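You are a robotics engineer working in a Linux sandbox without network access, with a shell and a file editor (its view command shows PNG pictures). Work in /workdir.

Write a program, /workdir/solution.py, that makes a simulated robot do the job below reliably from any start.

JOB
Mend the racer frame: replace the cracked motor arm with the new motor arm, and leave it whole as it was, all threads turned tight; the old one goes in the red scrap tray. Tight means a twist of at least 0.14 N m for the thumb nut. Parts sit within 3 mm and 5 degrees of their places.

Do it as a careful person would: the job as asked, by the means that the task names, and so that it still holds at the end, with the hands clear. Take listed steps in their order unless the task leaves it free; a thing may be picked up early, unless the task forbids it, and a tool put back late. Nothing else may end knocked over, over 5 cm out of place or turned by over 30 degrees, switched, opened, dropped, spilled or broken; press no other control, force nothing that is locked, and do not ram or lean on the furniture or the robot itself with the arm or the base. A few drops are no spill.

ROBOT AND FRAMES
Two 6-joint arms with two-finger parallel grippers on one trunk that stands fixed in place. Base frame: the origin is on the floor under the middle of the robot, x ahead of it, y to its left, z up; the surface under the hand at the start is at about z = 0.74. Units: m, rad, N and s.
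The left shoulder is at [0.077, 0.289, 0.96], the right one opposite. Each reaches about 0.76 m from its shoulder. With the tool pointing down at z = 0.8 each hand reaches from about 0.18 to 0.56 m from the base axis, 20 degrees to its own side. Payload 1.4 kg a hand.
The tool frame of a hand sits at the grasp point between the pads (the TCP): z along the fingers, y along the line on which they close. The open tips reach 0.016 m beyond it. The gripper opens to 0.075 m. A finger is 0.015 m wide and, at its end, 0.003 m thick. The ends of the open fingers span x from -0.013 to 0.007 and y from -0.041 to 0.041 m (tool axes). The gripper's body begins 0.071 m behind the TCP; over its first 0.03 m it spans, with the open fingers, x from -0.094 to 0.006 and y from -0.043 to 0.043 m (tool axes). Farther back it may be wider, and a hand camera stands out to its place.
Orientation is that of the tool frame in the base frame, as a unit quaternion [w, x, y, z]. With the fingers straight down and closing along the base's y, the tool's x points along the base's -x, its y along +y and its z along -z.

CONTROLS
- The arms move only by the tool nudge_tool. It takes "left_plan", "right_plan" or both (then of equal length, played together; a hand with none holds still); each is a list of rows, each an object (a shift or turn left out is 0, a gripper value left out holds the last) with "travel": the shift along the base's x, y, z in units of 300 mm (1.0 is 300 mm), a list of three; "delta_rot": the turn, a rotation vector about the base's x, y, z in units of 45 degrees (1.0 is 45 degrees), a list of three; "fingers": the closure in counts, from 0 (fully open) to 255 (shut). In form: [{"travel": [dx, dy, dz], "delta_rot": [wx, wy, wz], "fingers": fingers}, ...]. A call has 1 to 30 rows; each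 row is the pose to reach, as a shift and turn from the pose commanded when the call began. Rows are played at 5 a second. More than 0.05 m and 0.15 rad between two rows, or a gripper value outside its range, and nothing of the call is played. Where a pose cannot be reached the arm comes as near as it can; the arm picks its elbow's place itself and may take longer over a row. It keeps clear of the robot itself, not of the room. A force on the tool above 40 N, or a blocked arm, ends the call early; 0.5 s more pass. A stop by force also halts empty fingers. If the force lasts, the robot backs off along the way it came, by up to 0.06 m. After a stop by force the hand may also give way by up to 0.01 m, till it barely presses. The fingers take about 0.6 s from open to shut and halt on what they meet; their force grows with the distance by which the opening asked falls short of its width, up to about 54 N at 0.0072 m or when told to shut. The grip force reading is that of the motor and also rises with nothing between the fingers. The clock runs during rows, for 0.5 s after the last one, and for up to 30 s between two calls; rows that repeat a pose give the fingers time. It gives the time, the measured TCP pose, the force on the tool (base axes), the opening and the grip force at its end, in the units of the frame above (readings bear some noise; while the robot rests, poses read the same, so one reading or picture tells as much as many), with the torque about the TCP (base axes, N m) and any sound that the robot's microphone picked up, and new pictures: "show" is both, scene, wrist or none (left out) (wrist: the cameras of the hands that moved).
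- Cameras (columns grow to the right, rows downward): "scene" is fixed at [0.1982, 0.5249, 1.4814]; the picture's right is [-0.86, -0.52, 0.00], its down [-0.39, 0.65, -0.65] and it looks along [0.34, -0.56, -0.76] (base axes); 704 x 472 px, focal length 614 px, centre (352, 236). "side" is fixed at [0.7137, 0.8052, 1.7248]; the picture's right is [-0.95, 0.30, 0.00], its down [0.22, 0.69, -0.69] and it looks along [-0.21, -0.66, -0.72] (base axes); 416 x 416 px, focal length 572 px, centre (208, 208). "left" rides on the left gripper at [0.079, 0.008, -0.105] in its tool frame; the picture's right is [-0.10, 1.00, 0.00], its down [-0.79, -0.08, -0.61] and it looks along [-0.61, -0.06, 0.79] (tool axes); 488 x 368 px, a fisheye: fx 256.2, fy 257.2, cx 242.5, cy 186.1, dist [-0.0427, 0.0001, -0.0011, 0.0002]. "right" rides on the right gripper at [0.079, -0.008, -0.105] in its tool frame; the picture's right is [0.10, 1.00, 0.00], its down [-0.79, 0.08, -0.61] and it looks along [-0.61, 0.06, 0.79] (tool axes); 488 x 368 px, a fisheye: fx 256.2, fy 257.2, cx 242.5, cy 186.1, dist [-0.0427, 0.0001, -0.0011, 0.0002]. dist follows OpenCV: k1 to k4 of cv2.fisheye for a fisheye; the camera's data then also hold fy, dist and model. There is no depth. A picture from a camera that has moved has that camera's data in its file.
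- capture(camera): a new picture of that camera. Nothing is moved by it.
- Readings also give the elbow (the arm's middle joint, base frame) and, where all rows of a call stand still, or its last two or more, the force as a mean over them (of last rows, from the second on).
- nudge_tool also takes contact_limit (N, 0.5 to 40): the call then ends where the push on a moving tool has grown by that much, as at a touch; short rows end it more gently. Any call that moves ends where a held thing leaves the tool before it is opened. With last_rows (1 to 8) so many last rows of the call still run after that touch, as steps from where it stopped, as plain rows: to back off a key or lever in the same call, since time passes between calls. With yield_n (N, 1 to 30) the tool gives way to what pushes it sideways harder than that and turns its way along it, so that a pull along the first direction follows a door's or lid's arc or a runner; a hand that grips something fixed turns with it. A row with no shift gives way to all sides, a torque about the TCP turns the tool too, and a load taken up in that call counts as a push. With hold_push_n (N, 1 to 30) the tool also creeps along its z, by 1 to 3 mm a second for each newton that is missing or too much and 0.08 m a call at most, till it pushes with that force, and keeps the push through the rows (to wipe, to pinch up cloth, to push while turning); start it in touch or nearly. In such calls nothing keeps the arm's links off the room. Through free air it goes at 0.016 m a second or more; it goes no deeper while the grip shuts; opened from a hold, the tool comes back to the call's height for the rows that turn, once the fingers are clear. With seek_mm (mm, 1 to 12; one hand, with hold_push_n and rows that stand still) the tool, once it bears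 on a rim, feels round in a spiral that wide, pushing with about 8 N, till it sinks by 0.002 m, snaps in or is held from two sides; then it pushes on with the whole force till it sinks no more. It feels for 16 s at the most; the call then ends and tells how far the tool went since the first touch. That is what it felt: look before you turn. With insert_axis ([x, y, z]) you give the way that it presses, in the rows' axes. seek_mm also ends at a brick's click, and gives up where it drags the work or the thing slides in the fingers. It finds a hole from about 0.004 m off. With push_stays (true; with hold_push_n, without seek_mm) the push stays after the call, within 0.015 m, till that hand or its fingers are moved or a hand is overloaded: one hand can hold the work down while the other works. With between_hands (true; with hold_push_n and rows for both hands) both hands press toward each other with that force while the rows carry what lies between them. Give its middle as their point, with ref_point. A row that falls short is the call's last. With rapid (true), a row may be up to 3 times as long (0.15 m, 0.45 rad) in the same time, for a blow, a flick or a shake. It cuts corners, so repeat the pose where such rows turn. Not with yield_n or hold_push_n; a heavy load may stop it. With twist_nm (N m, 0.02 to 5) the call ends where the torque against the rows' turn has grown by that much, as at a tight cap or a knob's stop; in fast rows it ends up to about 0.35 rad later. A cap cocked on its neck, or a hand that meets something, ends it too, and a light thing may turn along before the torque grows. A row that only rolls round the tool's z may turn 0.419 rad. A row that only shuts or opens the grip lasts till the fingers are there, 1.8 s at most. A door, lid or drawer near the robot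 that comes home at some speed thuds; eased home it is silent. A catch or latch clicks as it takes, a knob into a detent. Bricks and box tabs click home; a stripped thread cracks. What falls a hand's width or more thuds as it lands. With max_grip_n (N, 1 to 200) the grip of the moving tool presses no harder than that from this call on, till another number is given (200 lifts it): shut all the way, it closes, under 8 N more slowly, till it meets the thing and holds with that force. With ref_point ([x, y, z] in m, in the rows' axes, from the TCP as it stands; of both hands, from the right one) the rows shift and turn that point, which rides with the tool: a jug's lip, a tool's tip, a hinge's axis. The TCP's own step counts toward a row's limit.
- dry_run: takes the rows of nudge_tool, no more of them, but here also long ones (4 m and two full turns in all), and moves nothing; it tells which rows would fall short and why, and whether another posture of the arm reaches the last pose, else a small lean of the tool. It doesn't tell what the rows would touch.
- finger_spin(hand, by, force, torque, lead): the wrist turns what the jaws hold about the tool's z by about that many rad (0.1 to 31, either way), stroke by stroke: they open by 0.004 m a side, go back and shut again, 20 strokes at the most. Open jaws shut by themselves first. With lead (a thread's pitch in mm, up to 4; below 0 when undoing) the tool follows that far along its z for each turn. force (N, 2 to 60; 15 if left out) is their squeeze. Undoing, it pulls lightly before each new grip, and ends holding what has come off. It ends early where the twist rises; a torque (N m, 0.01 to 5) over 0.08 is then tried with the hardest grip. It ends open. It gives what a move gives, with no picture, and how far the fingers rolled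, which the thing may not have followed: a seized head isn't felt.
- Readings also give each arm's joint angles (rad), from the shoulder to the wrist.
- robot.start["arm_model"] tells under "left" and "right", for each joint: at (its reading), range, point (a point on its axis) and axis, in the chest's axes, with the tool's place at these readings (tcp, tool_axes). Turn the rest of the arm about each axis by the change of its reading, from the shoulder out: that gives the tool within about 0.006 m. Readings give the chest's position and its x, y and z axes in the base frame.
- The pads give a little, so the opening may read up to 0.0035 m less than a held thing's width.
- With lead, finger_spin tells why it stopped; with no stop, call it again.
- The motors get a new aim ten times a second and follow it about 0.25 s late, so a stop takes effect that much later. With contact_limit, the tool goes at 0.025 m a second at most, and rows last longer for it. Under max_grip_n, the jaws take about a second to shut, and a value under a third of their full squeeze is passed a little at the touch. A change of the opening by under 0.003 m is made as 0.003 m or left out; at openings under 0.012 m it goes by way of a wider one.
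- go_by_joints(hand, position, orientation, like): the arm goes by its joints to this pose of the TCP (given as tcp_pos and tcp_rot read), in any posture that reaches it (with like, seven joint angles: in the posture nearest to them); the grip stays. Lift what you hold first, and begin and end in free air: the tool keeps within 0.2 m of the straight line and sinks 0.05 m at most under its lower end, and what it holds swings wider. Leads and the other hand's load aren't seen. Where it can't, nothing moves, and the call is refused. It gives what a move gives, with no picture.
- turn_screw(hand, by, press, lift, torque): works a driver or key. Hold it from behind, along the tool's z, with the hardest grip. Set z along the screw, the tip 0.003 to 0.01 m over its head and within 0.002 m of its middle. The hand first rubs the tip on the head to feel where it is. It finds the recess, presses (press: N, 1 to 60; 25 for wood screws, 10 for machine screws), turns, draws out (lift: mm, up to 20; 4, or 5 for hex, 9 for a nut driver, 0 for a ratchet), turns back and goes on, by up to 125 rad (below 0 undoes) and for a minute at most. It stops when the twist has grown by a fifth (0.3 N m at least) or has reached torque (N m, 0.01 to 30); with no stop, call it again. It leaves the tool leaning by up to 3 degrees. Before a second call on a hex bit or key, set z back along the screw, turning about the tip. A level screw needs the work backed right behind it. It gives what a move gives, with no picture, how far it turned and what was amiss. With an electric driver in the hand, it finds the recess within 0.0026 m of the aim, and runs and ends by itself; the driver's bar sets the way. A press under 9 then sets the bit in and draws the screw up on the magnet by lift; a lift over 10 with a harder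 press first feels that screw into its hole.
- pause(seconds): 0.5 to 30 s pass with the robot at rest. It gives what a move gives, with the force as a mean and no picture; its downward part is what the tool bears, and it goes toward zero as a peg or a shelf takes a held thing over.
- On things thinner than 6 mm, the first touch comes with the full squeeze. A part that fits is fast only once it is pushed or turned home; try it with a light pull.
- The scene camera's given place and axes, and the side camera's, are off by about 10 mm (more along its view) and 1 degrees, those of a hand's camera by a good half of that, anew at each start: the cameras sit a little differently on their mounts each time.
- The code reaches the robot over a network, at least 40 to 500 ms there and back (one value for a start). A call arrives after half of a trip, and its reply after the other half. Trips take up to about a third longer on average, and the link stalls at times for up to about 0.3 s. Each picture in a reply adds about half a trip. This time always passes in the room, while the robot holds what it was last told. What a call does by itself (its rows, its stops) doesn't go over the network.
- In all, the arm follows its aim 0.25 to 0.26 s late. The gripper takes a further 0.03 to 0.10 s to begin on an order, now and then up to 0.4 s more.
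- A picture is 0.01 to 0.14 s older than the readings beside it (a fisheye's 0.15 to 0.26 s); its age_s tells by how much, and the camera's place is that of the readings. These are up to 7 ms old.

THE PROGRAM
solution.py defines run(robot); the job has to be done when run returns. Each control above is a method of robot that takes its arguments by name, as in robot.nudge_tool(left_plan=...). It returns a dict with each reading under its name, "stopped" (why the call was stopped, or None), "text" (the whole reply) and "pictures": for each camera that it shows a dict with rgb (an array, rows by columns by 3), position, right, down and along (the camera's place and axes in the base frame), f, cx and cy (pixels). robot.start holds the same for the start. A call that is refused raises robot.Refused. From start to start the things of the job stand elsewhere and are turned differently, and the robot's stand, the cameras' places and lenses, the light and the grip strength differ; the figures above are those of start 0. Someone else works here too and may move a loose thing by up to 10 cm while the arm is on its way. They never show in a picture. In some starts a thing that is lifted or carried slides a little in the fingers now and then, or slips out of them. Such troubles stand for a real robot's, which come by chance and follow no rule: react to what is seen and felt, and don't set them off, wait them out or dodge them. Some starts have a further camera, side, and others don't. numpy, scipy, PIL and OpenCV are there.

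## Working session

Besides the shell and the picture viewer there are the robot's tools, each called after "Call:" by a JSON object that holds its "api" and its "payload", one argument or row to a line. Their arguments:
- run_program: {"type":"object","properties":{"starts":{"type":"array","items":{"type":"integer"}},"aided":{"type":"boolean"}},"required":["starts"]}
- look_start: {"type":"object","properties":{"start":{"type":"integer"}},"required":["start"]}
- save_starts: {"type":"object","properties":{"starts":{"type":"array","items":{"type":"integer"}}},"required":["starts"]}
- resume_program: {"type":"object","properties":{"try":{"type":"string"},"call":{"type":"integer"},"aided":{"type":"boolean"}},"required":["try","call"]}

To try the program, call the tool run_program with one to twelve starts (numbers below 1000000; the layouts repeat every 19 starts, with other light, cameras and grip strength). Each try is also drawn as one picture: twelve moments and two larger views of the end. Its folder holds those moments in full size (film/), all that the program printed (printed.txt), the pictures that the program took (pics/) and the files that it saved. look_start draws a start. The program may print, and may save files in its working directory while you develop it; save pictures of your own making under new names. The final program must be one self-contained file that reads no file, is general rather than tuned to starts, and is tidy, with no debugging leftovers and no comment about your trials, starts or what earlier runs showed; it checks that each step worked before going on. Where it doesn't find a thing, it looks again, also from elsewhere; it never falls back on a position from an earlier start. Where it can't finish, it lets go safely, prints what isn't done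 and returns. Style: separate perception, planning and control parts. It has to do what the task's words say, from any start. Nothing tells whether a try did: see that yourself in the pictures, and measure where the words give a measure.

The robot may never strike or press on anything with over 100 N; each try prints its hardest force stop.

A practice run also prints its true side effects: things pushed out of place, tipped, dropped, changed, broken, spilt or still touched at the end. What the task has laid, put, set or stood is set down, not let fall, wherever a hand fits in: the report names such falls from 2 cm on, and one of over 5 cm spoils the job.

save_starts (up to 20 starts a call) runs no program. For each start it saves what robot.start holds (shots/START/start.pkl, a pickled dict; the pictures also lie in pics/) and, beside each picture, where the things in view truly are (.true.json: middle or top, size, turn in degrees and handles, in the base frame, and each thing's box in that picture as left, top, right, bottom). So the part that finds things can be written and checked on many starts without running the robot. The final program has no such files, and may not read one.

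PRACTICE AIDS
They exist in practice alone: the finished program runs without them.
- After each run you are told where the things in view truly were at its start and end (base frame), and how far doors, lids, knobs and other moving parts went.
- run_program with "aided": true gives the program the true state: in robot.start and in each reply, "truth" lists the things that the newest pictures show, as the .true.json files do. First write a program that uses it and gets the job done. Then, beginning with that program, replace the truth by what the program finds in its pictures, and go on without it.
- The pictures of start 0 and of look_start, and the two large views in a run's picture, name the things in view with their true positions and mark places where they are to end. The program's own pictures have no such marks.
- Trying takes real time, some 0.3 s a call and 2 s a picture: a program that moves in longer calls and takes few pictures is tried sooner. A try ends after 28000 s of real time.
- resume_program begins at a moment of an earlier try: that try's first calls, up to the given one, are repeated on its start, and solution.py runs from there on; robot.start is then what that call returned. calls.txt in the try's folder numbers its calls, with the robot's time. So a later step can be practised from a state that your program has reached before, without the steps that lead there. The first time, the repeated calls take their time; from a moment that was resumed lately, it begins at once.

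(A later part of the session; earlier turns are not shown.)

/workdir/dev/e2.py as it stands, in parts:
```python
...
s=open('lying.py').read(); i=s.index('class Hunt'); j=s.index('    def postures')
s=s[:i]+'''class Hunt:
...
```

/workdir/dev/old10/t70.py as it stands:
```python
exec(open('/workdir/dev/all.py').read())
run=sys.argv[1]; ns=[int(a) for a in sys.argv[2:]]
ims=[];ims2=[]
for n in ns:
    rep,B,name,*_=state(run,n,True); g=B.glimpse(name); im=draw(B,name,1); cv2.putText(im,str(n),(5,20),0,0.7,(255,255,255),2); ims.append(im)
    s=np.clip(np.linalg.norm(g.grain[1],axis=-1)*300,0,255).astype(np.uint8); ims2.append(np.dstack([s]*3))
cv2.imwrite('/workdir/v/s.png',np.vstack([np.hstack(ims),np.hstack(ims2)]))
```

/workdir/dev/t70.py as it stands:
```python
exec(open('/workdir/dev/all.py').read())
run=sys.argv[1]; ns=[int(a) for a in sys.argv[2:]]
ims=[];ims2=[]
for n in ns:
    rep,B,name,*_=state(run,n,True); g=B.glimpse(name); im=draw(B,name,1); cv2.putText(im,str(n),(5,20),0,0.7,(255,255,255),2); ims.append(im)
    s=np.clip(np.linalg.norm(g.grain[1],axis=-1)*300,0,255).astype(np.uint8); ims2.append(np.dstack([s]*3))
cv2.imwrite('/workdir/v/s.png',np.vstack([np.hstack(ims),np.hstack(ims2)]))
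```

Call:
{"api": "run_program", "payload": {
  "starts": [144,145,146,147,148,149,150,151,152,153,154,155],
  "aided": true
}}

```text
start 144: the program ran to its end; ended at 2236 s after 387 calls; force stops 0; side effects: ar arm4 is still touched; picture: runs/025_start144/film.png
truly, at the start (base frame, m): motor arm middle [0.579, 0.051, 0.78], turned -45.0 degrees; motor arm middle [0.579, 0.149, 0.78], turned 45.0 degrees; motor arm middle [0.481, 0.149, 0.78], turned 135.0 degrees; motor arm middle [0.41, 0.352, 0.757], turned -131.0 degrees; clamp plate middle [0.53, 0.1, 0.779], turned -90.0 degrees; thumb nut middle [0.478, 0.1, 0.781], turned -90.0 degrees; thumb nut middle [0.582, 0.1, 0.781], turned -90.0 degrees; cracked motor arm middle [0.481, 0.051, 0.78], turned -135.0 degrees; red scrap tray top [0.52, -0.15, 0.744], turned -90.0 degrees; receiver box middle [0.315, 0.12, 0.755], turned -96.0 degrees; racer body middle [0.53, 0.1, 0.763], turned -90.0 degrees; scrap tray middle [0.52, -0.15, 0.754], turned -90.0 degrees
truly, at the end (base frame, m): motor arm middle [0.579, 0.05, 0.78], turned -46.0 degrees; motor arm middle [0.579, 0.149, 0.78], turned 45.0 degrees; motor arm middle [0.48, 0.149, 0.78], turned 135.0 degrees; motor arm middle [0.415, 0.356, 0.757], turned -133.0 degrees; clamp plate middle [0.53, 0.1, 0.779], turned -89.0 degrees; thumb nut middle [0.434, 0.052, 0.757], turned 118.0 degrees; thumb nut middle [0.582, 0.1, 0.781], turned -90.0 degrees; cracked motor arm middle [0.481, 0.05, 0.78], turned -135.0 degrees; red scrap tray top [0.52, -0.15, 0.744], turned -90.0 degrees; receiver box middle [0.315, 0.12, 0.755], turned -96.0 degrees; racer body middle [0.53, 0.1, 0.763], turned -90.0 degrees; scrap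 tray middle [0.52, -0.15, 0.754], turned -90.0 degrees
[45] step 1: the thumb nut slipped out of the fingers
[93] step 1: the fingers did not shut on the thumb nut
[170] step 1: the fingers did not get around the thumb nut
[238] step 1: the fingers did not get around the thumb nut
[317] step 1: the fingers did not shut on the thumb nut
[387] step 1: the fingers did not get around the thumb nut
NOT DONE taking a thumb nut off

start 145: the program ran to its end; ended at 1622 s after 299 calls; force stops 0; side effects: ar arm4 is still touched; picture: runs/025_start145/film.png
truly, at the start (base frame, m): motor arm middle [0.529, 0.051, 0.78], turned -45.0 degrees; motor arm middle [0.529, 0.149, 0.78], turned 45.0 degrees; motor arm middle [0.431, 0.149, 0.78], turned 135.0 degrees; motor arm middle [0.313, 0.333, 0.757], turned 179.0 degrees; clamp plate middle [0.48, 0.1, 0.779], turned -90.0 degrees; thumb nut middle [0.428, 0.1, 0.781], turned -90.0 degrees; thumb nut middle [0.532, 0.1, 0.781], turned -90.0 degrees; cracked motor arm middle [0.431, 0.051, 0.78], turned -135.0 degrees; red scrap tray top [0.47, -0.15, 0.744], turned -90.0 degrees; receiver box middle [0.265, 0.12, 0.755], turned -96.0 degrees; scrap tray middle [0.47, -0.15, 0.754], turned -90.0 degrees; racer body middle [0.48, 0.1, 0.763], turned -90.0 degrees
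truly, at the end (base frame, m): motor arm middle [0.529, 0.052, 0.78], turned -44.0 degrees; motor arm middle [0.529, 0.149, 0.78], turned 45.0 degrees; motor arm middle [0.43, 0.148, 0.78], turned 136.0 degrees; motor arm middle [0.228, 0.346, 0.758], turned 170.0 degrees; clamp plate middle [0.479, 0.1, 0.779], turned -90.0 degrees; thumb nut middle [0.473, 0.262, 0.748], turned -91.0 degrees; thumb nut middle [0.561, 0.059, 0.756], turned -168.0 degrees; cracked motor arm middle [0.432, 0.049, 0.78], turned -133.0 degrees; red scrap tray top [0.47, -0.15, 0.744], turned -90.0 degrees; receiver box middle [0.265, 0.12, 0.755], turned -96.0 degrees; scrap tray middle [0.47, -0.15, 0.754], turned -90.0 degrees; racer body middle [0.48, 0.1, 0.763], turned -90.0 degrees
[96] step 2: the thumb nut slipped out of the fingers
[173] step 2: the fingers did not get around the thumb nut
[247] step 2: the fingers did not shut on the thumb nut
[258] step 2: the thumb nut cannot be reached
[275] step 2: the fingers did not get around the thumb nut
[299] step 2: the fingers did not shut on the thumb nut
NOT DONE taking a thumb nut off

start 146: the program ran to its end; ended at 1789 s after 443 calls; force stops 0; side effects: none; picture: runs/025_start146/film.png
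truly, at the start (base frame, m): motor arm middle [0.579, 0.051, 0.78], turned -45.0 degrees; motor arm middle [0.579, 0.149, 0.78], turned 45.0 degrees; motor arm middle [0.481, 0.149, 0.78], turned 135.0 degrees; motor arm middle [0.511, 0.445, 0.757], turned -68.0 degrees; clamp plate middle [0.53, 0.1, 0.779], turned -90.0 degrees; thumb nut middle [0.478, 0.1, 0.781], turned -90.0 degrees; thumb nut middle [0.582, 0.1, 0.781], turned -90.0 degrees; cracked motor arm middle [0.481, 0.051, 0.78], turned -135.0 degrees; red scrap tray top [0.52, -0.15, 0.744], turned -90.0 degrees; receiver box middle [0.315, 0.12, 0.755], turned -96.0 degrees; scrap tray middle [0.52, -0.15, 0.754], turned -90.0 degrees; racer body middle [0.53, 0.1, 0.763], turned -90.0 degrees
truly, at the end (base frame, m): motor arm middle [0.578, 0.05, 0.78], turned -48.0 degrees; motor arm middle [0.58, 0.148, 0.78], turned 44.0 degrees; motor arm middle [0.481, 0.149, 0.78], turned 136.0 degrees; motor arm middle [0.481, 0.052, 0.78], turned -136.0 degrees; clamp plate middle [0.53, 0.099, 0.779], turned -91.0 degrees; thumb nut middle [0.478, 0.101, 0.781], turned -88.0 degrees; thumb nut middle [0.582, 0.099, 0.781], turned -153.0 degrees; cracked motor arm middle [0.525, -0.151, 0.761], turned -88.0 degrees; red scrap tray top [0.529, -0.149, 0.744], turned -91.0 degrees; receiver box middle [0.315, 0.12, 0.755], turned -96.0 degrees; scrap tray middle [0.529, -0.149, 0.754], turned -91.0 degrees; racer body middle [0.53, 0.1, 0.763], turned -91.0 degrees
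[133] step 3: the clamp plate slipped out of the fingers
[215] step 6: the clamp plate was not where it was expected
[273] step 7: the thumb nut slipped out of the fingers
done 443

start 147: the program ran to its end; ended at 3967 s after 746 calls; force stops 0; side effects: none; picture: runs/025_start147/film.png
truly, at the start (base frame, m): motor arm middle [0.529, 0.151, 0.78], turned -45.0 degrees; motor arm middle [0.529, 0.249, 0.78], turned 45.0 degrees; motor arm middle [0.431, 0.249, 0.78], turned 135.0 degrees; motor arm middle [0.441, 0.393, 0.757], turned 116.0 degrees; clamp plate middle [0.48, 0.2, 0.779], turned -90.0 degrees; thumb nut middle [0.428, 0.2, 0.781], turned -90.0 degrees; thumb nut middle [0.532, 0.2, 0.781], turned -90.0 degrees; cracked motor arm middle [0.431, 0.151, 0.78], turned -135.0 degrees; red scrap tray top [0.47, -0.05, 0.744], turned -90.0 degrees; receiver box middle [0.265, 0.22, 0.755], turned -96.0 degrees; racer body middle [0.48, 0.2, 0.763], turned -90.0 degrees; scrap tray middle [0.47, -0.05, 0.754], turned -90.0 degrees; leaflet middle [0.694, 0.191, 0.873], turned -89.0 degrees
truly, at the end (base frame, m): motor arm middle [0.529, 0.151, 0.78], turned -45.0 degrees; motor arm middle [0.529, 0.249, 0.78], turned 46.0 degrees; motor arm middle [0.431, 0.249, 0.78], turned 135.0 degrees; motor arm middle [0.467, -0.052, 0.761], turned -90.0 degrees; clamp plate middle [0.479, 0.2, 0.779], turned -91.0 degrees; thumb nut middle [0.428, 0.201, 0.781], turned -96.0 degrees; thumb nut middle [0.532, 0.199, 0.781], turned -104.0 degrees; cracked motor arm middle [0.431, 0.151, 0.78], turned -135.0 degrees; red scrap tray top [0.465, -0.051, 0.744], turned -89.0 degrees; receiver box middle [0.265, 0.22,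 0.755], turned -96.0 degrees; racer body middle [0.48, 0.2, 0.763], turned -91.0 degrees; scrap tray middle [0.465, -0.051, 0.754], turned -89.0 degrees
[133] step 4: the cracked motor arm slipped out of the fingers
[291] step 4: the cracked motor arm slipped out of the fingers
[313] step 4: the cracked motor arm was not where it was expected
[386] step 5: the motor arm is nowhere to be seen
[446] step 5: the motor arm is nowhere to be seen
[661] step 8: the thumb nut slipped out of the fingers
done 746

start 148: the program ran to its end; ended at 3452 s after 636 calls; force stops 0; side effects: ar cover is still touched; picture: runs/025_start148/film.png
truly, at the start (base frame, m): motor arm middle [0.529, 0.101, 0.78], turned -45.0 degrees; motor arm middle [0.529, 0.199, 0.78], turned 45.0 degrees; motor arm middle [0.431, 0.199, 0.78], turned 135.0 degrees; motor arm middle [0.512, 0.337, 0.757], turned -53.0 degrees; clamp plate middle [0.48, 0.15, 0.779], turned -90.0 degrees; thumb nut middle [0.428, 0.15, 0.781], turned -90.0 degrees; thumb nut middle [0.532, 0.15, 0.781], turned -90.0 degrees; cracked motor arm middle [0.431, 0.101, 0.78], turned -135.0 degrees; red scrap tray top [0.47, -0.1, 0.744], turned -90.0 degrees; receiver box middle [0.265, 0.17, 0.755], turned -96.0 degrees; scrap tray middle [0.47, -0.1, 0.754], turned -90.0 degrees; racer body middle [0.48, 0.15, 0.763], turned -90.0 degrees
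truly, at the end (base frame, m): motor arm middle [0.529, 0.1, 0.78], turned -46.0 degrees; motor arm middle [0.529, 0.199, 0.78], turned 46.0 degrees; motor arm middle [0.432, 0.199, 0.78], turned 134.0 degrees; motor arm middle [0.431, 0.1, 0.78], turned -135.0 degrees; clamp plate middle [0.481, 0.149, 0.779], turned -90.0 degrees; thumb nut middle [0.453, 0.135, 0.786], turned 114.0 degrees; thumb nut middle [0.322, 0.064, 0.748], turned -92.0 degrees; cracked motor arm middle [0.469, -0.095, 0.761], turned -90.0 degrees; red scrap tray top [0.468, -0.091, 0.744], turned -91.0 degrees; racer body middle [0.481, 0.149, 0.763], turned -90.0 degrees; receiver box middle [0.265, 0.17, 0.755], turned -96.0 degrees; scrap tray middle [0.468, -0.091, 0.754], turned -91.0 degrees; leaflet middle [0.815, 0.068, 0.873], turned -86.0 degrees
[150] step 5: the motor arm slipped out of the fingers
[235] step 7: the thumb nut slipped out of the fingers
[319] step 7: the thumb nut cannot be reached
[401] step 7: the thumb nut cannot be reached
[474] step 7: the thumb nut cannot be reached
[547] step 7: the thumb nut cannot be reached
[636] step 7: the fingers did not get around the thumb nut
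NOT DONE screwing a thumb nut on

start 149: the program ran to its end; ended at 1539 s after 439 calls; force stops 0; side effects: none; picture: runs/025_start149/film.png
truly, at the start (base frame, m): motor arm middle [0.529, 0.001, 0.78], turned -45.0 degrees; motor arm middle [0.529, 0.099, 0.78], turned 45.0 degrees; motor arm middle [0.431, 0.099, 0.78], turned 135.0 degrees; motor arm middle [0.537, 0.252, 0.757], turned -112.0 degrees; clamp plate middle [0.48, 0.05, 0.779], turned -90.0 degrees; thumb nut middle [0.428, 0.05, 0.781], turned -90.0 degrees; thumb nut middle [0.532, 0.05, 0.781], turned -90.0 degrees; cracked motor arm middle [0.431, 0.001, 0.78], turned -135.0 degrees; red scrap tray top [0.47, -0.2, 0.744], turned -90.0 degrees; receiver box middle [0.265, 0.07, 0.755], turned -96.0 degrees; scrap tray middle [0.47, -0.2, 0.754], turned -90.0 degrees; racer body middle [0.48, 0.05, 0.763], turned -90.0 degrees
truly, at the end (base frame, m): motor arm middle [0.528, -0.001, 0.78], turned -48.0 degrees; motor arm middle [0.531, 0.098, 0.78], turned 42.0 degrees; motor arm middle [0.432, 0.099, 0.78], turned 135.0 degrees; motor arm middle [0.43, 0.002, 0.78], turned -136.0 degrees; clamp plate middle [0.48, 0.049, 0.779], turned -91.0 degrees; thumb nut middle [0.428, 0.051, 0.781], turned -106.0 degrees; thumb nut middle [0.532, 0.049, 0.781], turned -142.0 degrees; cracked motor arm middle [0.475, -0.204, 0.761], turned -91.0 degrees; red scrap tray top [0.477, -0.201, 0.744], turned -90.0 degrees; scrap tray middle [0.477, -0.201, 0.754], turned -90.0 degrees; receiver box middle [0.265, 0.07, 0.755], turned -96.0 degrees; racer body middle [0.48, 0.05, 0.763], turned -91.0 degrees
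[128] step 3: the clamp plate slipped out of the fingers
[203] step 6: the fingers did not shut on the clamp plate
[221] step 6: the clamp plate slipped out of the fingers
done 439

start 150: the program ran to its end; ended at 1953 s after 508 calls; force stops 0; side effects: none; picture: runs/025_start150/film.png
truly, at the start (base frame, m): motor arm middle [0.579, 0.051, 0.78], turned -45.0 degrees; motor arm middle [0.579, 0.149, 0.78], turned 45.0 degrees; motor arm middle [0.481, 0.149, 0.78], turned 135.0 degrees; motor arm middle [0.454, 0.282, 0.757], turned 148.0 degrees; clamp plate middle [0.53, 0.1, 0.779], turned -90.0 degrees; thumb nut middle [0.478, 0.1, 0.781], turned -90.0 degrees; thumb nut middle [0.582, 0.1, 0.781], turned -90.0 degrees; cracked motor arm middle [0.481, 0.051, 0.78], turned -135.0 degrees; red scrap tray top [0.52, -0.15, 0.744], turned -90.0 degrees; receiver box middle [0.315, 0.12, 0.755], turned -96.0 degrees; scrap tray middle [0.52, -0.15, 0.754], turned -90.0 degrees; racer body middle [0.53, 0.1, 0.763], turned -90.0 degrees
truly, at the end (base frame, m): motor arm middle [0.577, 0.049, 0.78], turned -48.0 degrees; motor arm middle [0.58, 0.148, 0.781], turned 43.0 degrees; motor arm middle [0.481, 0.149, 0.78], turned 135.0 degrees; motor arm middle [0.48, 0.052, 0.78], turned -136.0 degrees; clamp plate middle [0.529, 0.1, 0.779], turned -91.0 degrees; thumb nut middle [0.478, 0.101, 0.781], turned -100.0 degrees; thumb nut middle [0.582, 0.099, 0.781], turned -129.0 degrees; cracked motor arm middle [0.523, -0.147, 0.761], turned -90.0 degrees; red scrap tray top [0.522, -0.15, 0.744], turned -90.0 degrees; receiver box middle [0.315, 0.12, 0.755], turned -96.0 degrees; scrap tray middle [0.522, -0.15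, 0.754], turned -90.0 degrees; racer body middle [0.53, 0.1, 0.763], turned -91.0 degrees
[164] step 4: the cracked motor arm slipped out of the fingers
[205] step 5: the motor arm slipped out of the fingers
[305] step 5: the motor arm was not where it was expected
done 508

start 151: the program ran to its end; ended at 1504 s after 402 calls; force stops 0; side effects: none; picture: runs/025_start151/film.png
truly, at the start (base frame, m): motor arm middle [0.529, 0.001, 0.78], turned -45.0 degrees; motor arm middle [0.529, 0.099, 0.78], turned 45.0 degrees; motor arm middle [0.431, 0.099, 0.78], turned 135.0 degrees; motor arm middle [0.566, 0.369, 0.757], turned -124.0 degrees; clamp plate middle [0.48, 0.05, 0.779], turned -90.0 degrees; thumb nut middle [0.428, 0.05, 0.781], turned -90.0 degrees; thumb nut middle [0.532, 0.05, 0.781], turned -90.0 degrees; cracked motor arm middle [0.431, 0.001, 0.78], turned -135.0 degrees; red scrap tray top [0.47, -0.2, 0.744], turned -90.0 degrees; receiver box middle [0.265, 0.07, 0.755], turned -96.0 degrees; scrap tray middle [0.47, -0.2, 0.754], turned -90.0 degrees; racer body middle [0.48, 0.05, 0.763], turned -90.0 degrees
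truly, at the end (base frame, m): motor arm middle [0.528, 0.0, 0.78], turned -46.0 degrees; motor arm middle [0.529, 0.099, 0.78], turned 46.0 degrees; motor arm middle [0.431, 0.099, 0.78], turned 135.0 degrees; motor arm middle [0.43, 0.002, 0.78], turned -136.0 degrees; clamp plate middle [0.479, 0.05, 0.779], turned -91.0 degrees; thumb nut middle [0.428, 0.051, 0.781], turned -89.0 degrees; thumb nut middle [0.532, 0.049, 0.781], turned -165.0 degrees; cracked motor arm middle [0.471, -0.197, 0.761], turned -90.0 degrees; red scrap tray top [0.47, -0.2, 0.744], turned -90.0 degrees; scrap tray middle [0.47, -0.2, 0.754], turned -90.0 degrees; receiver box middle [0.265, 0.07, 0.755], turned -96.0 degrees; racer body middle [0.48, 0.05, 0.763], turned -91.0 degrees
[183] step 6: the clamp plate slipped out of the fingers
[303] step 8: the thumb nut slipped out of the fingers
done 402

start 152: the program ran to its end; ended at 1625 s after 443 calls; force stops 0; side effects: none; picture: runs/025_start152/film.png
truly, at the start (base frame, m): motor arm middle [0.579, 0.001, 0.78], turned -45.0 degrees; motor arm middle [0.579, 0.099, 0.78], turned 45.0 degrees; motor arm middle [0.481, 0.099, 0.78], turned 135.0 degrees; motor arm middle [0.464, 0.253, 0.757], turned -74.0 degrees; clamp plate middle [0.53, 0.05, 0.779], turned -90.0 degrees; thumb nut middle [0.478, 0.05, 0.781], turned -90.0 degrees; thumb nut middle [0.582, 0.05, 0.781], turned -90.0 degrees; cracked motor arm middle [0.481, 0.001, 0.78], turned -135.0 degrees; red scrap tray top [0.52, -0.2, 0.744], turned -90.0 degrees; receiver box middle [0.315, 0.07, 0.755], turned -96.0 degrees; scrap tray middle [0.52, -0.2, 0.754], turned -90.0 degrees; racer body middle [0.53, 0.05, 0.763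], turned -90.0 degrees
truly, at the end (base frame, m): motor arm middle [0.578, 0.0, 0.78], turned -46.0 degrees; motor arm middle [0.58, 0.098, 0.78], turned 45.0 degrees; motor arm middle [0.481, 0.099, 0.78], turned 136.0 degrees; motor arm middle [0.481, 0.002, 0.78], turned -136.0 degrees; clamp plate middle [0.53, 0.049, 0.779], turned -91.0 degrees; thumb nut middle [0.478, 0.051, 0.781], turned -88.0 degrees; thumb nut middle [0.582, 0.049, 0.781], turned -150.0 degrees; cracked motor arm middle [0.526, -0.201, 0.761], turned -90.0 degrees; red scrap tray top [0.529, -0.2, 0.744], turned -90.0 degrees; receiver box middle [0.315, 0.07, 0.755], turned -96.0 degrees; scrap tray middle [0.529, -0.2, 0.754], turned -90.0 degrees; racer body middle [0.53, 0.05, 0.763], turned -91.0 degrees
[56] step 1: the thumb nut slipped out of the fingers
[195] step 5: the motor arm slipped out of the fingers
done 443

start 153: the program ran to its end; ended at 1762 s after 298 calls; force stops 0; side effects: none; picture: runs/025_start153/film.png
truly, at the start (base frame, m): motor arm middle [0.529, 0.101, 0.78], turned -45.0 degrees; motor arm middle [0.529, 0.199, 0.78], turned 45.0 degrees; motor arm middle [0.431, 0.199, 0.78], turned 135.0 degrees; motor arm middle [0.431, 0.402, 0.757], turned -18.0 degrees; clamp plate middle [0.48, 0.15, 0.779], turned -90.0 degrees; thumb nut middle [0.428, 0.15, 0.781], turned -90.0 degrees; thumb nut middle [0.532, 0.15, 0.781], turned -90.0 degrees; cracked motor arm middle [0.431, 0.101, 0.78], turned -135.0 degrees; red scrap tray top [0.47, -0.1, 0.744], turned -90.0 degrees; receiver box middle [0.265, 0.17, 0.755], turned -96.0 degrees; racer body middle [0.48, 0.15, 0.763], turned -90.0 degrees; scrap tray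 middle [0.47, -0.1, 0.754], turned -90.0 degrees
truly, at the end (base frame, m): motor arm middle [0.529, 0.1, 0.78], turned -46.0 degrees; motor arm middle [0.529, 0.199, 0.78], turned 46.0 degrees; motor arm middle [0.432, 0.2, 0.78], turned 133.0 degrees; motor arm middle [0.431, 0.402, 0.757], turned -18.0 degrees; clamp plate middle [0.481, 0.15, 0.779], turned -90.0 degrees; thumb nut middle [0.477, 0.31, 0.748], turned -101.0 degrees; thumb nut middle [0.508, 0.153, 0.786], turned 154.0 degrees; cracked motor arm middle [0.431, 0.1, 0.78], turned -134.0 degrees; red scrap tray top [0.47, -0.1, 0.744], turned -90.0 degrees; racer body middle [0.48, 0.15, 0.763], turned -91.0 degrees; receiver box middle [0.265, 0.17, 0.755], turned -96.0 degrees; scrap tray middle [0.47, -0.1, 0.754], turned -90.0 degrees; leaflet middle [0.79, 0.263, 0.873], turned -96.0 degrees
[91] step 2: the thumb nut slipped out of the fingers
[102] step 2: the thumb nut cannot be reached
[111] step 2: the thumb nut cannot be reached
[199] step 2: the thumb nut cannot be reached
[289] step 2: the thumb nut cannot be reached
[298] step 2: the thumb nut cannot be reached
NOT DONE taking a thumb nut off

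start 154: the program ran to its end; ended at 1484 s after 398 calls; force stops 0; side effects: none; picture: runs/025_start154/film.png
truly, at the start (base frame, m): motor arm middle [0.579, 0.101, 0.78], turned -45.0 degrees; motor arm middle [0.579, 0.199, 0.78], turned 45.0 degrees; motor arm middle [0.481, 0.199, 0.78], turned 135.0 degrees; motor arm middle [0.444, 0.423, 0.757], turned -127.0 degrees; clamp plate middle [0.53, 0.15, 0.779], turned -90.0 degrees; thumb nut middle [0.478, 0.15, 0.781], turned -90.0 degrees; thumb nut middle [0.582, 0.15, 0.781], turned -90.0 degrees; cracked motor arm middle [0.481, 0.101, 0.78], turned -135.0 degrees; red scrap tray top [0.52, -0.1, 0.744], turned -90.0 degrees; receiver box middle [0.315, 0.17, 0.755], turned -96.0 degrees; racer body middle [0.53, 0.15, 0.763], turned -90.0 degrees; scrap tray middle [0.52, -0.1, 0.754], turned -90.0 degrees
truly, at the end (base frame, m): motor arm middle [0.577, 0.099, 0.78], turned -48.0 degrees; motor arm middle [0.58, 0.198, 0.78], turned 44.0 degrees; motor arm middle [0.482, 0.2, 0.78], turned 134.0 degrees; motor arm middle [0.48, 0.102, 0.78], turned -136.0 degrees; clamp plate middle [0.53, 0.15, 0.779], turned -92.0 degrees; thumb nut middle [0.478, 0.151, 0.781], turned -96.0 degrees; thumb nut middle [0.582, 0.149, 0.781], turned -138.0 degrees; cracked motor arm middle [0.516, -0.099, 0.761], turned -91.0 degrees; red scrap tray top [0.516, -0.094, 0.744], turned -90.0 degrees; receiver box middle [0.315, 0.17, 0.755], turned -96.0 degrees; racer body middle [0.53, 0.15, 0.763], turned -91.0 degrees; scrap tray middle [0.516, -0.094, 0.754], turned -90.0 degrees
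[117] step 3: the clamp plate slipped out of the fingers
[148] step 3: the clamp plate slipped out of the fingers
[250] step 7: the thumb nut slipped out of the fingers
done 398

start 155: the program ran to its end; ended at 1530 s after 384 calls; force stops 0; side effects: none; picture: runs/025_start155/film.png
truly, at the start (base frame, m): motor arm middle [0.529, 0.101, 0.78], turned -45.0 degrees; motor arm middle [0.529, 0.199, 0.78], turned 45.0 degrees; motor arm middle [0.431, 0.199, 0.78], turned 135.0 degrees; motor arm middle [0.515, 0.344, 0.757], turned -107.0 degrees; clamp plate middle [0.48, 0.15, 0.779], turned -90.0 degrees; thumb nut middle [0.428, 0.15, 0.781], turned -90.0 degrees; thumb nut middle [0.532, 0.15, 0.781], turned -90.0 degrees; cracked motor arm middle [0.431, 0.101, 0.78], turned -135.0 degrees; red scrap tray top [0.47, -0.1, 0.744], turned -90.0 degrees; receiver box middle [0.265, 0.17, 0.755], turned -96.0 degrees; scrap tray middle [0.47, -0.1, 0.754], turned -90.0 degrees; racer body middle [0.48, 0.15, 0.763], turned -90.0 degrees
truly, at the end (base frame, m): motor arm middle [0.528, 0.1, 0.78], turned -45.0 degrees; motor arm middle [0.529, 0.199, 0.78], turned 46.0 degrees; motor arm middle [0.432, 0.2, 0.78], turned 133.0 degrees; motor arm middle [0.429, 0.102, 0.78], turned -138.0 degrees; clamp plate middle [0.479, 0.15, 0.779], turned -91.0 degrees; thumb nut middle [0.428, 0.151, 0.781], turned -86.0 degrees; thumb nut middle [0.532, 0.149, 0.781], turned -110.0 degrees; cracked motor arm middle [0.47, -0.105, 0.761], turned -87.0 degrees; red scrap tray top [0.472, -0.102, 0.744], turned -89.0 degrees; receiver box middle [0.265, 0.17, 0.755], turned -96.0 degrees; racer body middle [0.48, 0.15, 0.763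], turned -91.0 degrees; scrap tray middle [0.472, -0.102, 0.754], turned -89.0 degrees
[137] step 4: the cracked motor arm slipped out of the fingers
[159] step 4: the cracked motor arm was not where it was expected
[305] step 8: the thumb nut slipped out of the fingers
done 384
```

```bash
cd /workdir/runs; grep -E "hunt|adopt|SETBACK|DROP|any_hold|parking|STEP" 025_start147/dbg.txt | cut -c1-170 | sed -n '6,75p'
```

```text
[87] ==== STEP 3 taking the clamp plate off
    any_hold ('left', -1, 10, 0)
    parking [300.  60.   0. -30.   0.]
[110] ==== STEP 4 putting the cracked arm in the scrap tray
[129] INJECT DROP
[132] DROPPED [('cracked motor arm', [0.425, 0.145, 0.784], -136.0, 4)]
[133] DROPPED [('cracked motor arm', [0.425, 0.145, 0.784], -136.0, 4)]
[133] SETBACK the cracked motor arm slipped out of the fingers
[133] ==== STEP 4 putting the cracked arm in the scrap tray
[138]   hunt [443. 151.] 0.28 0.35 [406 114  40] t3; 0.27 [437 139  17] t107; 0.22 [407 135  63] t109;
[141]   hunt [406. 114.] 0.2 0.41 [405 115  40] t4; 0.23 [413 102  33] t107; 0.19 [406 120  58] t110;
[144]   hunt [437. 139.] 0.2 0.43 [405 115  39] t4; 0.22 [434 141  34] t70; 0.20 [419 130  62] t82;
[147]   hunt [500. 150.] 0.28 0.31 [405 112  30] t164; 0.26 [423 144  42] t114; 0.21 [399 128  54] t140;
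[150]   hunt [423. 144.] 0.2 0.41 [405 115  38] t4; 0.22 [440 145  24] t115;
[153]   hunt [300. 150.] 0.28 0.22 [406 114  39] t5;
[156]   hunt [500. 330.] 0.28 0.20 [436 434  19] t5; 0.18 [458 401  17] t71; 0.15 [433 260  62] t18;
[160]   hunt [500. -30.] 0.28 0.36 [437  44  27] t94; 0.34 [429  29  42] t20; 0.30 [403  18  38] t99;
[164]   hunt [437.  44.] 0.2 
[167]   hunt [429.  29.] 0.2 
[170]   hunt [403.  18.] 0.2 
[173]   hunt [300. 330.] 0.28 
[177]   hunt [300. -30.] 0.28 0.36 [391 -11  69] t48; 0.33 [397   2  30] t124; 0.25 [430  21  45] t49;
[181]   hunt [391. -11.] 0.2 
[184]   hunt [397.   2.] 0.2 
[187]   hunt [500. 510.] 0.28 0.30 [432 437  16] t14;
[190]   hunt [432. 437.] 0.2 0.41 [434 436  17] t6; 0.20 [456 393  17] t69; 0.15 [438 407  51] t70;
[194]   hunt [ 500. -210.] 0.28 
[198]   hunt [300. 510.] 0.28 0.33 [432 438  15] t7;
[202]   hunt [ 300. -210.] 0.28 
    adopt [482.9 334.6   3.8 114.8   6.4]   | crack true [425 145  44] y-136 t4 err [ 26.9 252.2 -24.1]
[207]   hunt [456. 394.] 0.28 0.36 [436 436  15] t3; 0.18 [457 392  18] t65;
[210]   hunt [436. 436.] 0.2 0.45 [435 436  17] t6; 0.17 [454 403  21] t14;
[213]   hunt [500. 330.] 0.28 0.22 [453 404  44] t87; 0.21 [438 433  20] t5; 0.16 [460 406  16] t2;
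[216]   hunt [500. 510.] 0.28 0.30 [432 437  16] t13;
[219]   hunt [300. 330.] 0.28 
[222]   hunt [300. 510.] 0.28 0.31 [433 438  15] t9;
[225]   hunt [500. 150.] 0.28 0.36 [405 115  40] t4; 0.26 [424 142  41] t116; 0.19 [414 130  48] t133;
[228]   hunt [405. 115.] 0.2 0.40 [405 114  40] t4;
[231]   hunt [424. 142.] 0.2 0.40 [405 114  38] t4; 0.19 [408 120  62] t74;
[234]   hunt [300. 150.] 0.28 0.20 [406 113  40] t7; 0.13 [392 124  36] t67;
[238]   hunt [500. -30.] 0.28 0.32 [433  45  48] t94; 0.19 [421  32  95] t88; 0.18 [423  46  85] t92;
[242]   hunt [433.  45.] 0.2 
[246]   hunt [300. -30.] 0.28 0.32 [395  27  28] t128; 0.25 [429  29  38] t50; 0.24 [370  -4  94] t50;
[250]   hunt [395.  27.] 0.2 
[253]   hunt [429.  29.] 0.2 
[257]   hunt [ 500. -210.] 0.28 
[260]   hunt [ 300. -210.] 0.28 
    adopt [483.7 334.7   3.6 115.1   6.2]   | crack true [425 145  44] y-136 t4 err [ 27.4 252.1 -24. ]
    any_hold ('left', -65, 10, 0)
    parking [348. 288.   0. -90.   0.]
[291] SETBACK the cracked motor arm slipped out of the fingers
[291] ==== STEP 4 putting the cracked arm in the scrap tray
[296]   hunt [341. 220.] 0.28 0.83 [337 177  17] t1;
[299]   hunt [337. 177.] 0.2 0.75 [338 176  16] t1;
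    adopt [340.3 288.7   0.  -91.4   0. ]   | crack true [425 145  44] y-136 t4 err [-86.4  74.2 -26.5]
[309]   hunt [339. 223.] 0.28 0.87 [344 241  16] t4;
[312]   hunt [344. 241.] 0.2 0.80 [345 241  15] t1;
    adopt [344.3 352.9   0.  -90.    0. ]   | crack true [425 145  44] y-136 t4 err [-80.7 138.4 -26.5]
[313] SETBACK the cracked motor arm was not where it was expected
[313] ==== STEP 4 putting the cracked arm in the scrap tray
[326] ==== STEP 5 fitting the new arm
[333]   hunt [458. 383.] 0.28 
[336]   hunt [500. 330.] 0.28 0.18 [418 278  57] t12; 0.17 [415 283  40] t152; 0.16 [435 268  41] t6;
[339]   hunt [500. 510.] 0.28 
[342]   hunt [300. 330.] 0.28 
[345]   hunt [300. 510.] 0.28 
[348]   hunt [500. 150.] 0.28 0.37 [405 115  40] t3; 0.24 [424 142  41] t116; 0.19 [409 142  58] t151;
[351]   hunt [405. 115.] 0.2 0.40 [394  20  29] t91; 0.36 [405 114  40] t5; 0.34 [400   7  17] t86;
[354]   hunt [300. 150.] 0.28 0.22 [406 113  39] t7;
[358]   hunt [500. -30.] 0.28 0.54 [399  18  15] t101; 0.40 [418  52  15] t78; 0.34 [388  21  61] t100;
```

```bash
cd /workdir/runs; grep -E "hunt|adopt|SETBACK|DROP|any_hold|parking" 025_start144/dbg.txt | cut -c1-150 | head -48; echo; sed -n '/any_hold/,/SETBACK/p' 025_start144/dbg.txt | grep -E "^\[|any_hold" | cut -c1-220 | head -50
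```

```text
    parking [528.  264.    0.  -89.3   0. ]
[41] INJECT DROP
[44] DROPPED [('thumb nut', [0.434, 0.052, 0.757], 118.0, 94), ('thumb nut', [0.582, 0.1, 0.781], -90.0, 0)]
[45] DROPPED [('thumb nut', [0.434, 0.052, 0.757], 118.0, 94), ('thumb nut', [0.582, 0.1, 0.781], -90.0, 0)]
[45] SETBACK the thumb nut slipped out of the fingers
[50]   hunt [480.  93.] 0.28 0.19 [529 104  34] t27; 0.14 [437  52  13] t34;
[53]   hunt [529. 104.] 0.2 0.17 [532  96  36] t131; 0.16 [535 101  53] t68; 0.13 [555  98  34] t48;
[56]   hunt [500. 150.] 0.28 0.22 [528  97  36] t119; 0.14 [440  47  16] t90;
[60]   hunt [500. -30.] 0.28 0.20 [ 463 -108   36] t94; 0.18 [436  48  15] t5; 0.12 [570 -79  12] t57;
[63]   hunt [ 463. -108.] 0.2 0.20 [ 466 -144   23] t102; 0.16 [464 -97  35] t106; 0.15 [486 -80  13] t53;
[67]   hunt [436.  48.] 0.2 0.20 [438  49  16] t94;
[70]   hunt [300. 150.] 0.28 0.10 [303 163   8] t161; 0.08 [293  84  11] t44; 0.06 [280  86  10] t148;
[74]   hunt [300. -30.] 0.28 0.09 [329  67  12] t114; 0.07 [291  71  11] t118;
[78]   hunt [500. 330.] 0.28 0.25 [406 346  10] t89; 0.19 [384 316  12] t125; 0.12 [423 363  11] t147;
[81]   hunt [406. 346.] 0.2 0.31 [414 355  13] t79; 0.26 [384 318  10] t57;
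[84]   hunt [384. 316.] 0.2 0.31 [385 318   9] t149;
    adopt [385.1 313.1  17.    7.8 148.5]   | thumb true [434  52  17] y118 t94 err [-49.4 265.2  -6.8]
    any_hold ('left', -83, 40, 74)
[93] SETBACK the fingers did not shut on the thumb nut
[97]   hunt [385. 315.] 0.28 0.31 [415 360  13] t103; 0.29 [386 317  11] t50; 0.28 [406 350   9] t57;
[100]   hunt [415. 360.] 0.2 0.28 [408 350  10] t74; 0.25 [417 364  14] t105;
[103]   hunt [386. 317.] 0.2 0.36 [385 318   9] t156;
[106]   hunt [300. 330.] 0.28 0.27 [386 317  10] t149; 0.25 [408 349  13] t72; 0.19 [373 306   9] t86;
[109]   hunt [373. 306.] 0.2 0.28 [384 318   9] t153;
[112]   hunt [500. 330.] 0.28 0.26 [422 358  11] t77; 0.22 [386 314  13] t142;
[115]   hunt [300. 150.] 0.28 0.10 [302 162   9] t96; 0.07 [293  83  10] t111; 0.06 [296  98  12] t146;
[118]   hunt [500. 150.] 0.28 0.19 [527  97  36] t124; 0.13 [438  49  15] t76; 0.08 [436 108  16] t98;
[121]   hunt [527.  97.] 0.2 0.23 [527  96  36] t115; 0.12 [554  97  34] t46;
[124]   hunt [300. 510.] 0.28 
[127]   hunt [500. 510.] 0.28 0.32 [449 393   9] t45;
[130]   hunt [449. 393.] 0.2 0.29 [405 350  13] t55; 0.27 [420 361   8] t56; 0.24 [431 377  14] t113;
[134]   hunt [300. -30.] 0.28 0.14 [291  76  10] t101; 0.08 [330  70  10] t102;
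[137]   hunt [500. -30.] 0.28 0.21 [ 462 -103   34] t111; 0.19 [559  71  34] t56; 0.18 [436  48  15] t4;
[140]   hunt [ 462. -103.] 0.2 0.19 [474 -75  35] t77; 0.18 [ 465 -133   26] t105; 0.15 [ 449 -128   13] t98;
[144]   hunt [559.  71.] 0.2 0.08 [530  94  34] t25; 0.07 [564  65  33] t53; 0.07 [556  95  34] t34;
[147]   hunt [436.  48.] 0.2 0.21 [437  50  16] t95;
[151]   hunt [ 300. -210.] 0.28 
[154]   hunt [ 500. -210.] 0.28 0.24 [ 572 -227   35] t56; 0.16 [ 554 -242   37] t48; 0.15 [ 572 -247   36] t80;
[157]   hunt [ 572. -227.] 0.2 0.18 [ 575 -233   31] t57; 0.18 [ 551 -248   39] t103; 0.14 [ 573 -246   37] t78;
[160]   hunt [ 554. -242.] 0.2 0.21 [ 575 -233   38] t72; 0.17 [ 548 -247   34] t90; 0.15 [ 574 -246   36] t101;
[163]   hunt [ 572. -247.] 0.2 0.21 [ 573 -242   35] t110; 0.19 [ 576 -219   38] t73; 0.16 [ 546 -249   35] t104;
    adopt [384.2 314.   16.9 -18.6 155.8]   | thumb true [434  52  17] y118 t94 err [-49.1 265.2  -7.4]
    any_hold ('left', 91, -35, 81)
[170] SETBACK the fingers did not get around the thumb nut
[174]   hunt [386. 315.] 0.28 0.37 [410 354  14] t106; 0.35 [385 312  13] t156;
[177]   hunt [410. 354.] 0.2 0.34 [415 354  10] t77; 0.28 [421 366  12] t122; 0.26 [408 344  12] t97;
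[180]   hunt [385. 312.] 0.2 0.42 [386 314   9] t155;
[183]   hunt [300. 330.] 0.28 0.32 [386 313  10] t148; 0.28 [413 353  12] t73;

    any_hold ('left', -83, 40, 74)
[87] -- rest
[87] -- close_in
[88] ok  tip [387.  317.3  78.5 -82.5] w32.5 F[-0.9 -0.4  0. ] racer 744/858 (crk 39/44 n1 30/34 plate 91/131) !n0 0/0 | thumb true [434  52  17] y118 t94 err [-49.4 265.2  -6.8]
[89] ok  tip [383.2 315.1  37.2 -82.7] w32.5 F[ 0.  -0.2  0.8] racer 480/626 (crk 20/44 n1 13/13 plate 75/100) !n0 0/0 | thumb true [434  52  17] y118 t94 err [-49.4 265.2  -6.8]
[90] ok  tip [383.4 312.    6.1 -82.6] w32.5 F[-0.9 -1.   3.3] racer 230/295 (crk 0/8) !n0 0/0 | thumb true [434  52  17] y118 t94 err [-49.4 265.2  -6.8]
[91] ok  tip [383.  312.    6.  -82.5] w32.5 F[-1.2 -0.3  3.8] racer 241/287 (crk 0/8) !n0 0/0 | thumb true [434  52  17] y118 t94 err [-49.4 265.2  -6.8]
[92] ok  tip [383.  311.7   5.8 -82.4] w32.5 F[-1.3  0.   4.7] racer 242/283 (crk 0/8) !n0 0/0 | thumb true [434  52  17] y118 t94 err [-49.4 265.2  -6.8]
[93] -- take_hold
[93] SETBACK the fingers did not shut on the thumb nut
    any_hold ('left', 91, -35, 81)
[167] -- rest
[167] -- close_in
[168] ok  tip [386.4 314.   79.4  86.7] w33.9 F[-0.6  0.2  0.9] racer 573/618 (n1 40/50 plate 45/45) n0 27/30 | thumb true [434  52  17] y118 t94 err [-47.7 265.4  -7.2]
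[169] ok  tip [386.3 313.8  38.4  83.9] w33.9 F[-1.1  0.   0.3] racer 453/476 (plate 38/39) n0 22/33 | thumb true [434  52  17] y118 t94 err [-47.3 265.5  -7. ]
[170] ok  tip [388.2 310.9  16.5  83.3] w33.9 F[-1.4  0.4  5.3] racer 397/417 (plate 23/24) n0 17/24 | thumb true [434  52  17] y118 t94 err [-47.2 264.7  -7.2]
[170] SETBACK the fingers did not get around the thumb nut
    any_hold ('left', -81, 30, 97)
[235] -- rest
[235] -- close_in
[236] ok  tip [386.1 312.6  77.9 -90.7] w32.8 F[0.7 0.4 0. ] racer 746/879 (crk 59/67 n1 55/64 plate 64/96) !n0 0/0 | thumb true [434  52  17] y118 t94 err [-48.3 261.3  -7.2]
[237] ok  tip [386.4 313.7  36.6 -90.8] w32.8 F[0.2 0.4 0.4] racer 496/557 (n1 17/26 plate 54/70) !n0 0/0 | thumb true [434  52  17] y118 t94 err [-48.3 261.3  -7.2]
[238] ok  tip [388.6 313.1  12.6 -91.1] w33.3 F[-5.8  1.9 14.1] racer 351/367 (plate 20/20) !n0 0/0 | thumb true [434  52  17] y118 t94 err [-48.3 261.3  -7.2]
[238] SETBACK the fingers did not get around the thumb nut
    any_hold ('left', -48, -12, 3)
[308] -- rest
[308] -- close_in
[309] ok  tip [443.6 385.2  77.8 -48.7] w32.5 F[-1.2 -1.1 -0.6] !racer 0/0 () !n0 27/78 | thumb true [582 100  41] y-90 t0 err [-139.8  287.6  -28.9]
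[310] ok  tip [441.3 386.1  41.  -48.5] w32.5 F[-1.3  0.2  0.7] !racer 29/37 (crk 29/37) !n0 22/72 | thumb true [582 100  41] y-90 t0 err [-139.8  287.6  -28.9]
[311] ok  tip [445.4 388.7  12.7 -48.5] w32.5 F[-1.3 -1.   2.8] racer 67/118 (crk 35/42 plate 10/12) n0 23/37 | thumb true [582 100  41] y-90 t0 err [-142.3  285.2  -28.5]
[312] ok  tip [445.8 386.6  13.2 -48.7] w32.5 F[ 2.1 -0.1  3.9] !racer 45/101 (crk 3/17 plate 1/8) !n0 13/44 | thumb true [582 100  41] y-90 t0 err [-142.3  285.2  -28.5]
[313] ok  tip [444.9 388.   13.  -48.5] w32.5 F[ 1.2 -0.1  4. ] !racer 44/93 (crk 7/13 plate 6/6) n0 23/34 | thumb true [582 100  41] y-90 t0 err [-142.7  284.7  -28.5]
[314] ok  tip [444.2 388.3  11.3 -48. ] w32.5 F[-1.5  0.5  3.2] racer 76/98 () n0 25/38 | thumb true [582 100  41] y-90 t0 err [-142.7  286.4  -27.9]
[315] ok  tip [441.5 388.   10.3 -48.7] w32.5 F[-1.6 -0.4  2.8] racer 63/102 () !n0 32/66 | thumb true [582 100  41] y-90 t0 err [-143.1  286.4  -27.9]
[316] ok  tip [442.6 385.1   9.7 -48.9] w32.5 F[0.5 0.6 4.4] !racer 54/101 () n0 42/67 | thumb true [582 100  41] y-90 t0 err [-142.   288.1  -27.1]
[317] -- take_hold
[317] SETBACK the fingers did not shut on the thumb nut
    any_hold ('left', -44, -25, 9)
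[383] -- rest
[383] -- close_in
[384] ok  tip [426.9 363.2  79.8 -43.6] w33.0 F[-2.3  0.4  0.8] racer 76/92 (crk 56/67) n0 36/56 | thumb true [582 100  41] y-90 t0 err [-157.5  264.3  -31.9]
[385] ok  tip [423.2 362.9  35.2 -42.8] w33.0 F[-2.6  1.   0. ] racer 103/140 (crk 0/9 plate 13/13) n0 35/50 | thumb true [582 100  41] y-90 t0 err [-159.1  264.6  -31.8]
[386] ok  tip [423.5 364.4  12.1 -42.1] w32.8 F[-0.1 -1.2  3.4] racer 83/129 () n0 35/45 | thumb true [582 100  41] y-90 t0 err [-159.2  264.5  -31.7]
[387] ok  tip [423.7 364.6  11.8 -41.9] w32.8 F[-2.9 -0.3  4.9] racer 86/126 () n0 30/45 | thumb true [582 100  41] y-90 t0 err [-159.3  264.6  -31.5]
[387] SETBACK the fingers did not get around the thumb nut
```

```bash
cd /workdir/dev; python3 t70.py 025_start144 65 66 67; cp ../v/s.png ../v/s1.png; python3 t70.py 025_start144 82 83 84; python3 -c "
import cv2,numpy as np
cv2.imwrite('/workdir/v/s.png',np.vstack([cv2.imread('/workdir/v/s1.png'),cv2.imread('/workdir/v/s.png')]))"
```

```text
(no output)
```

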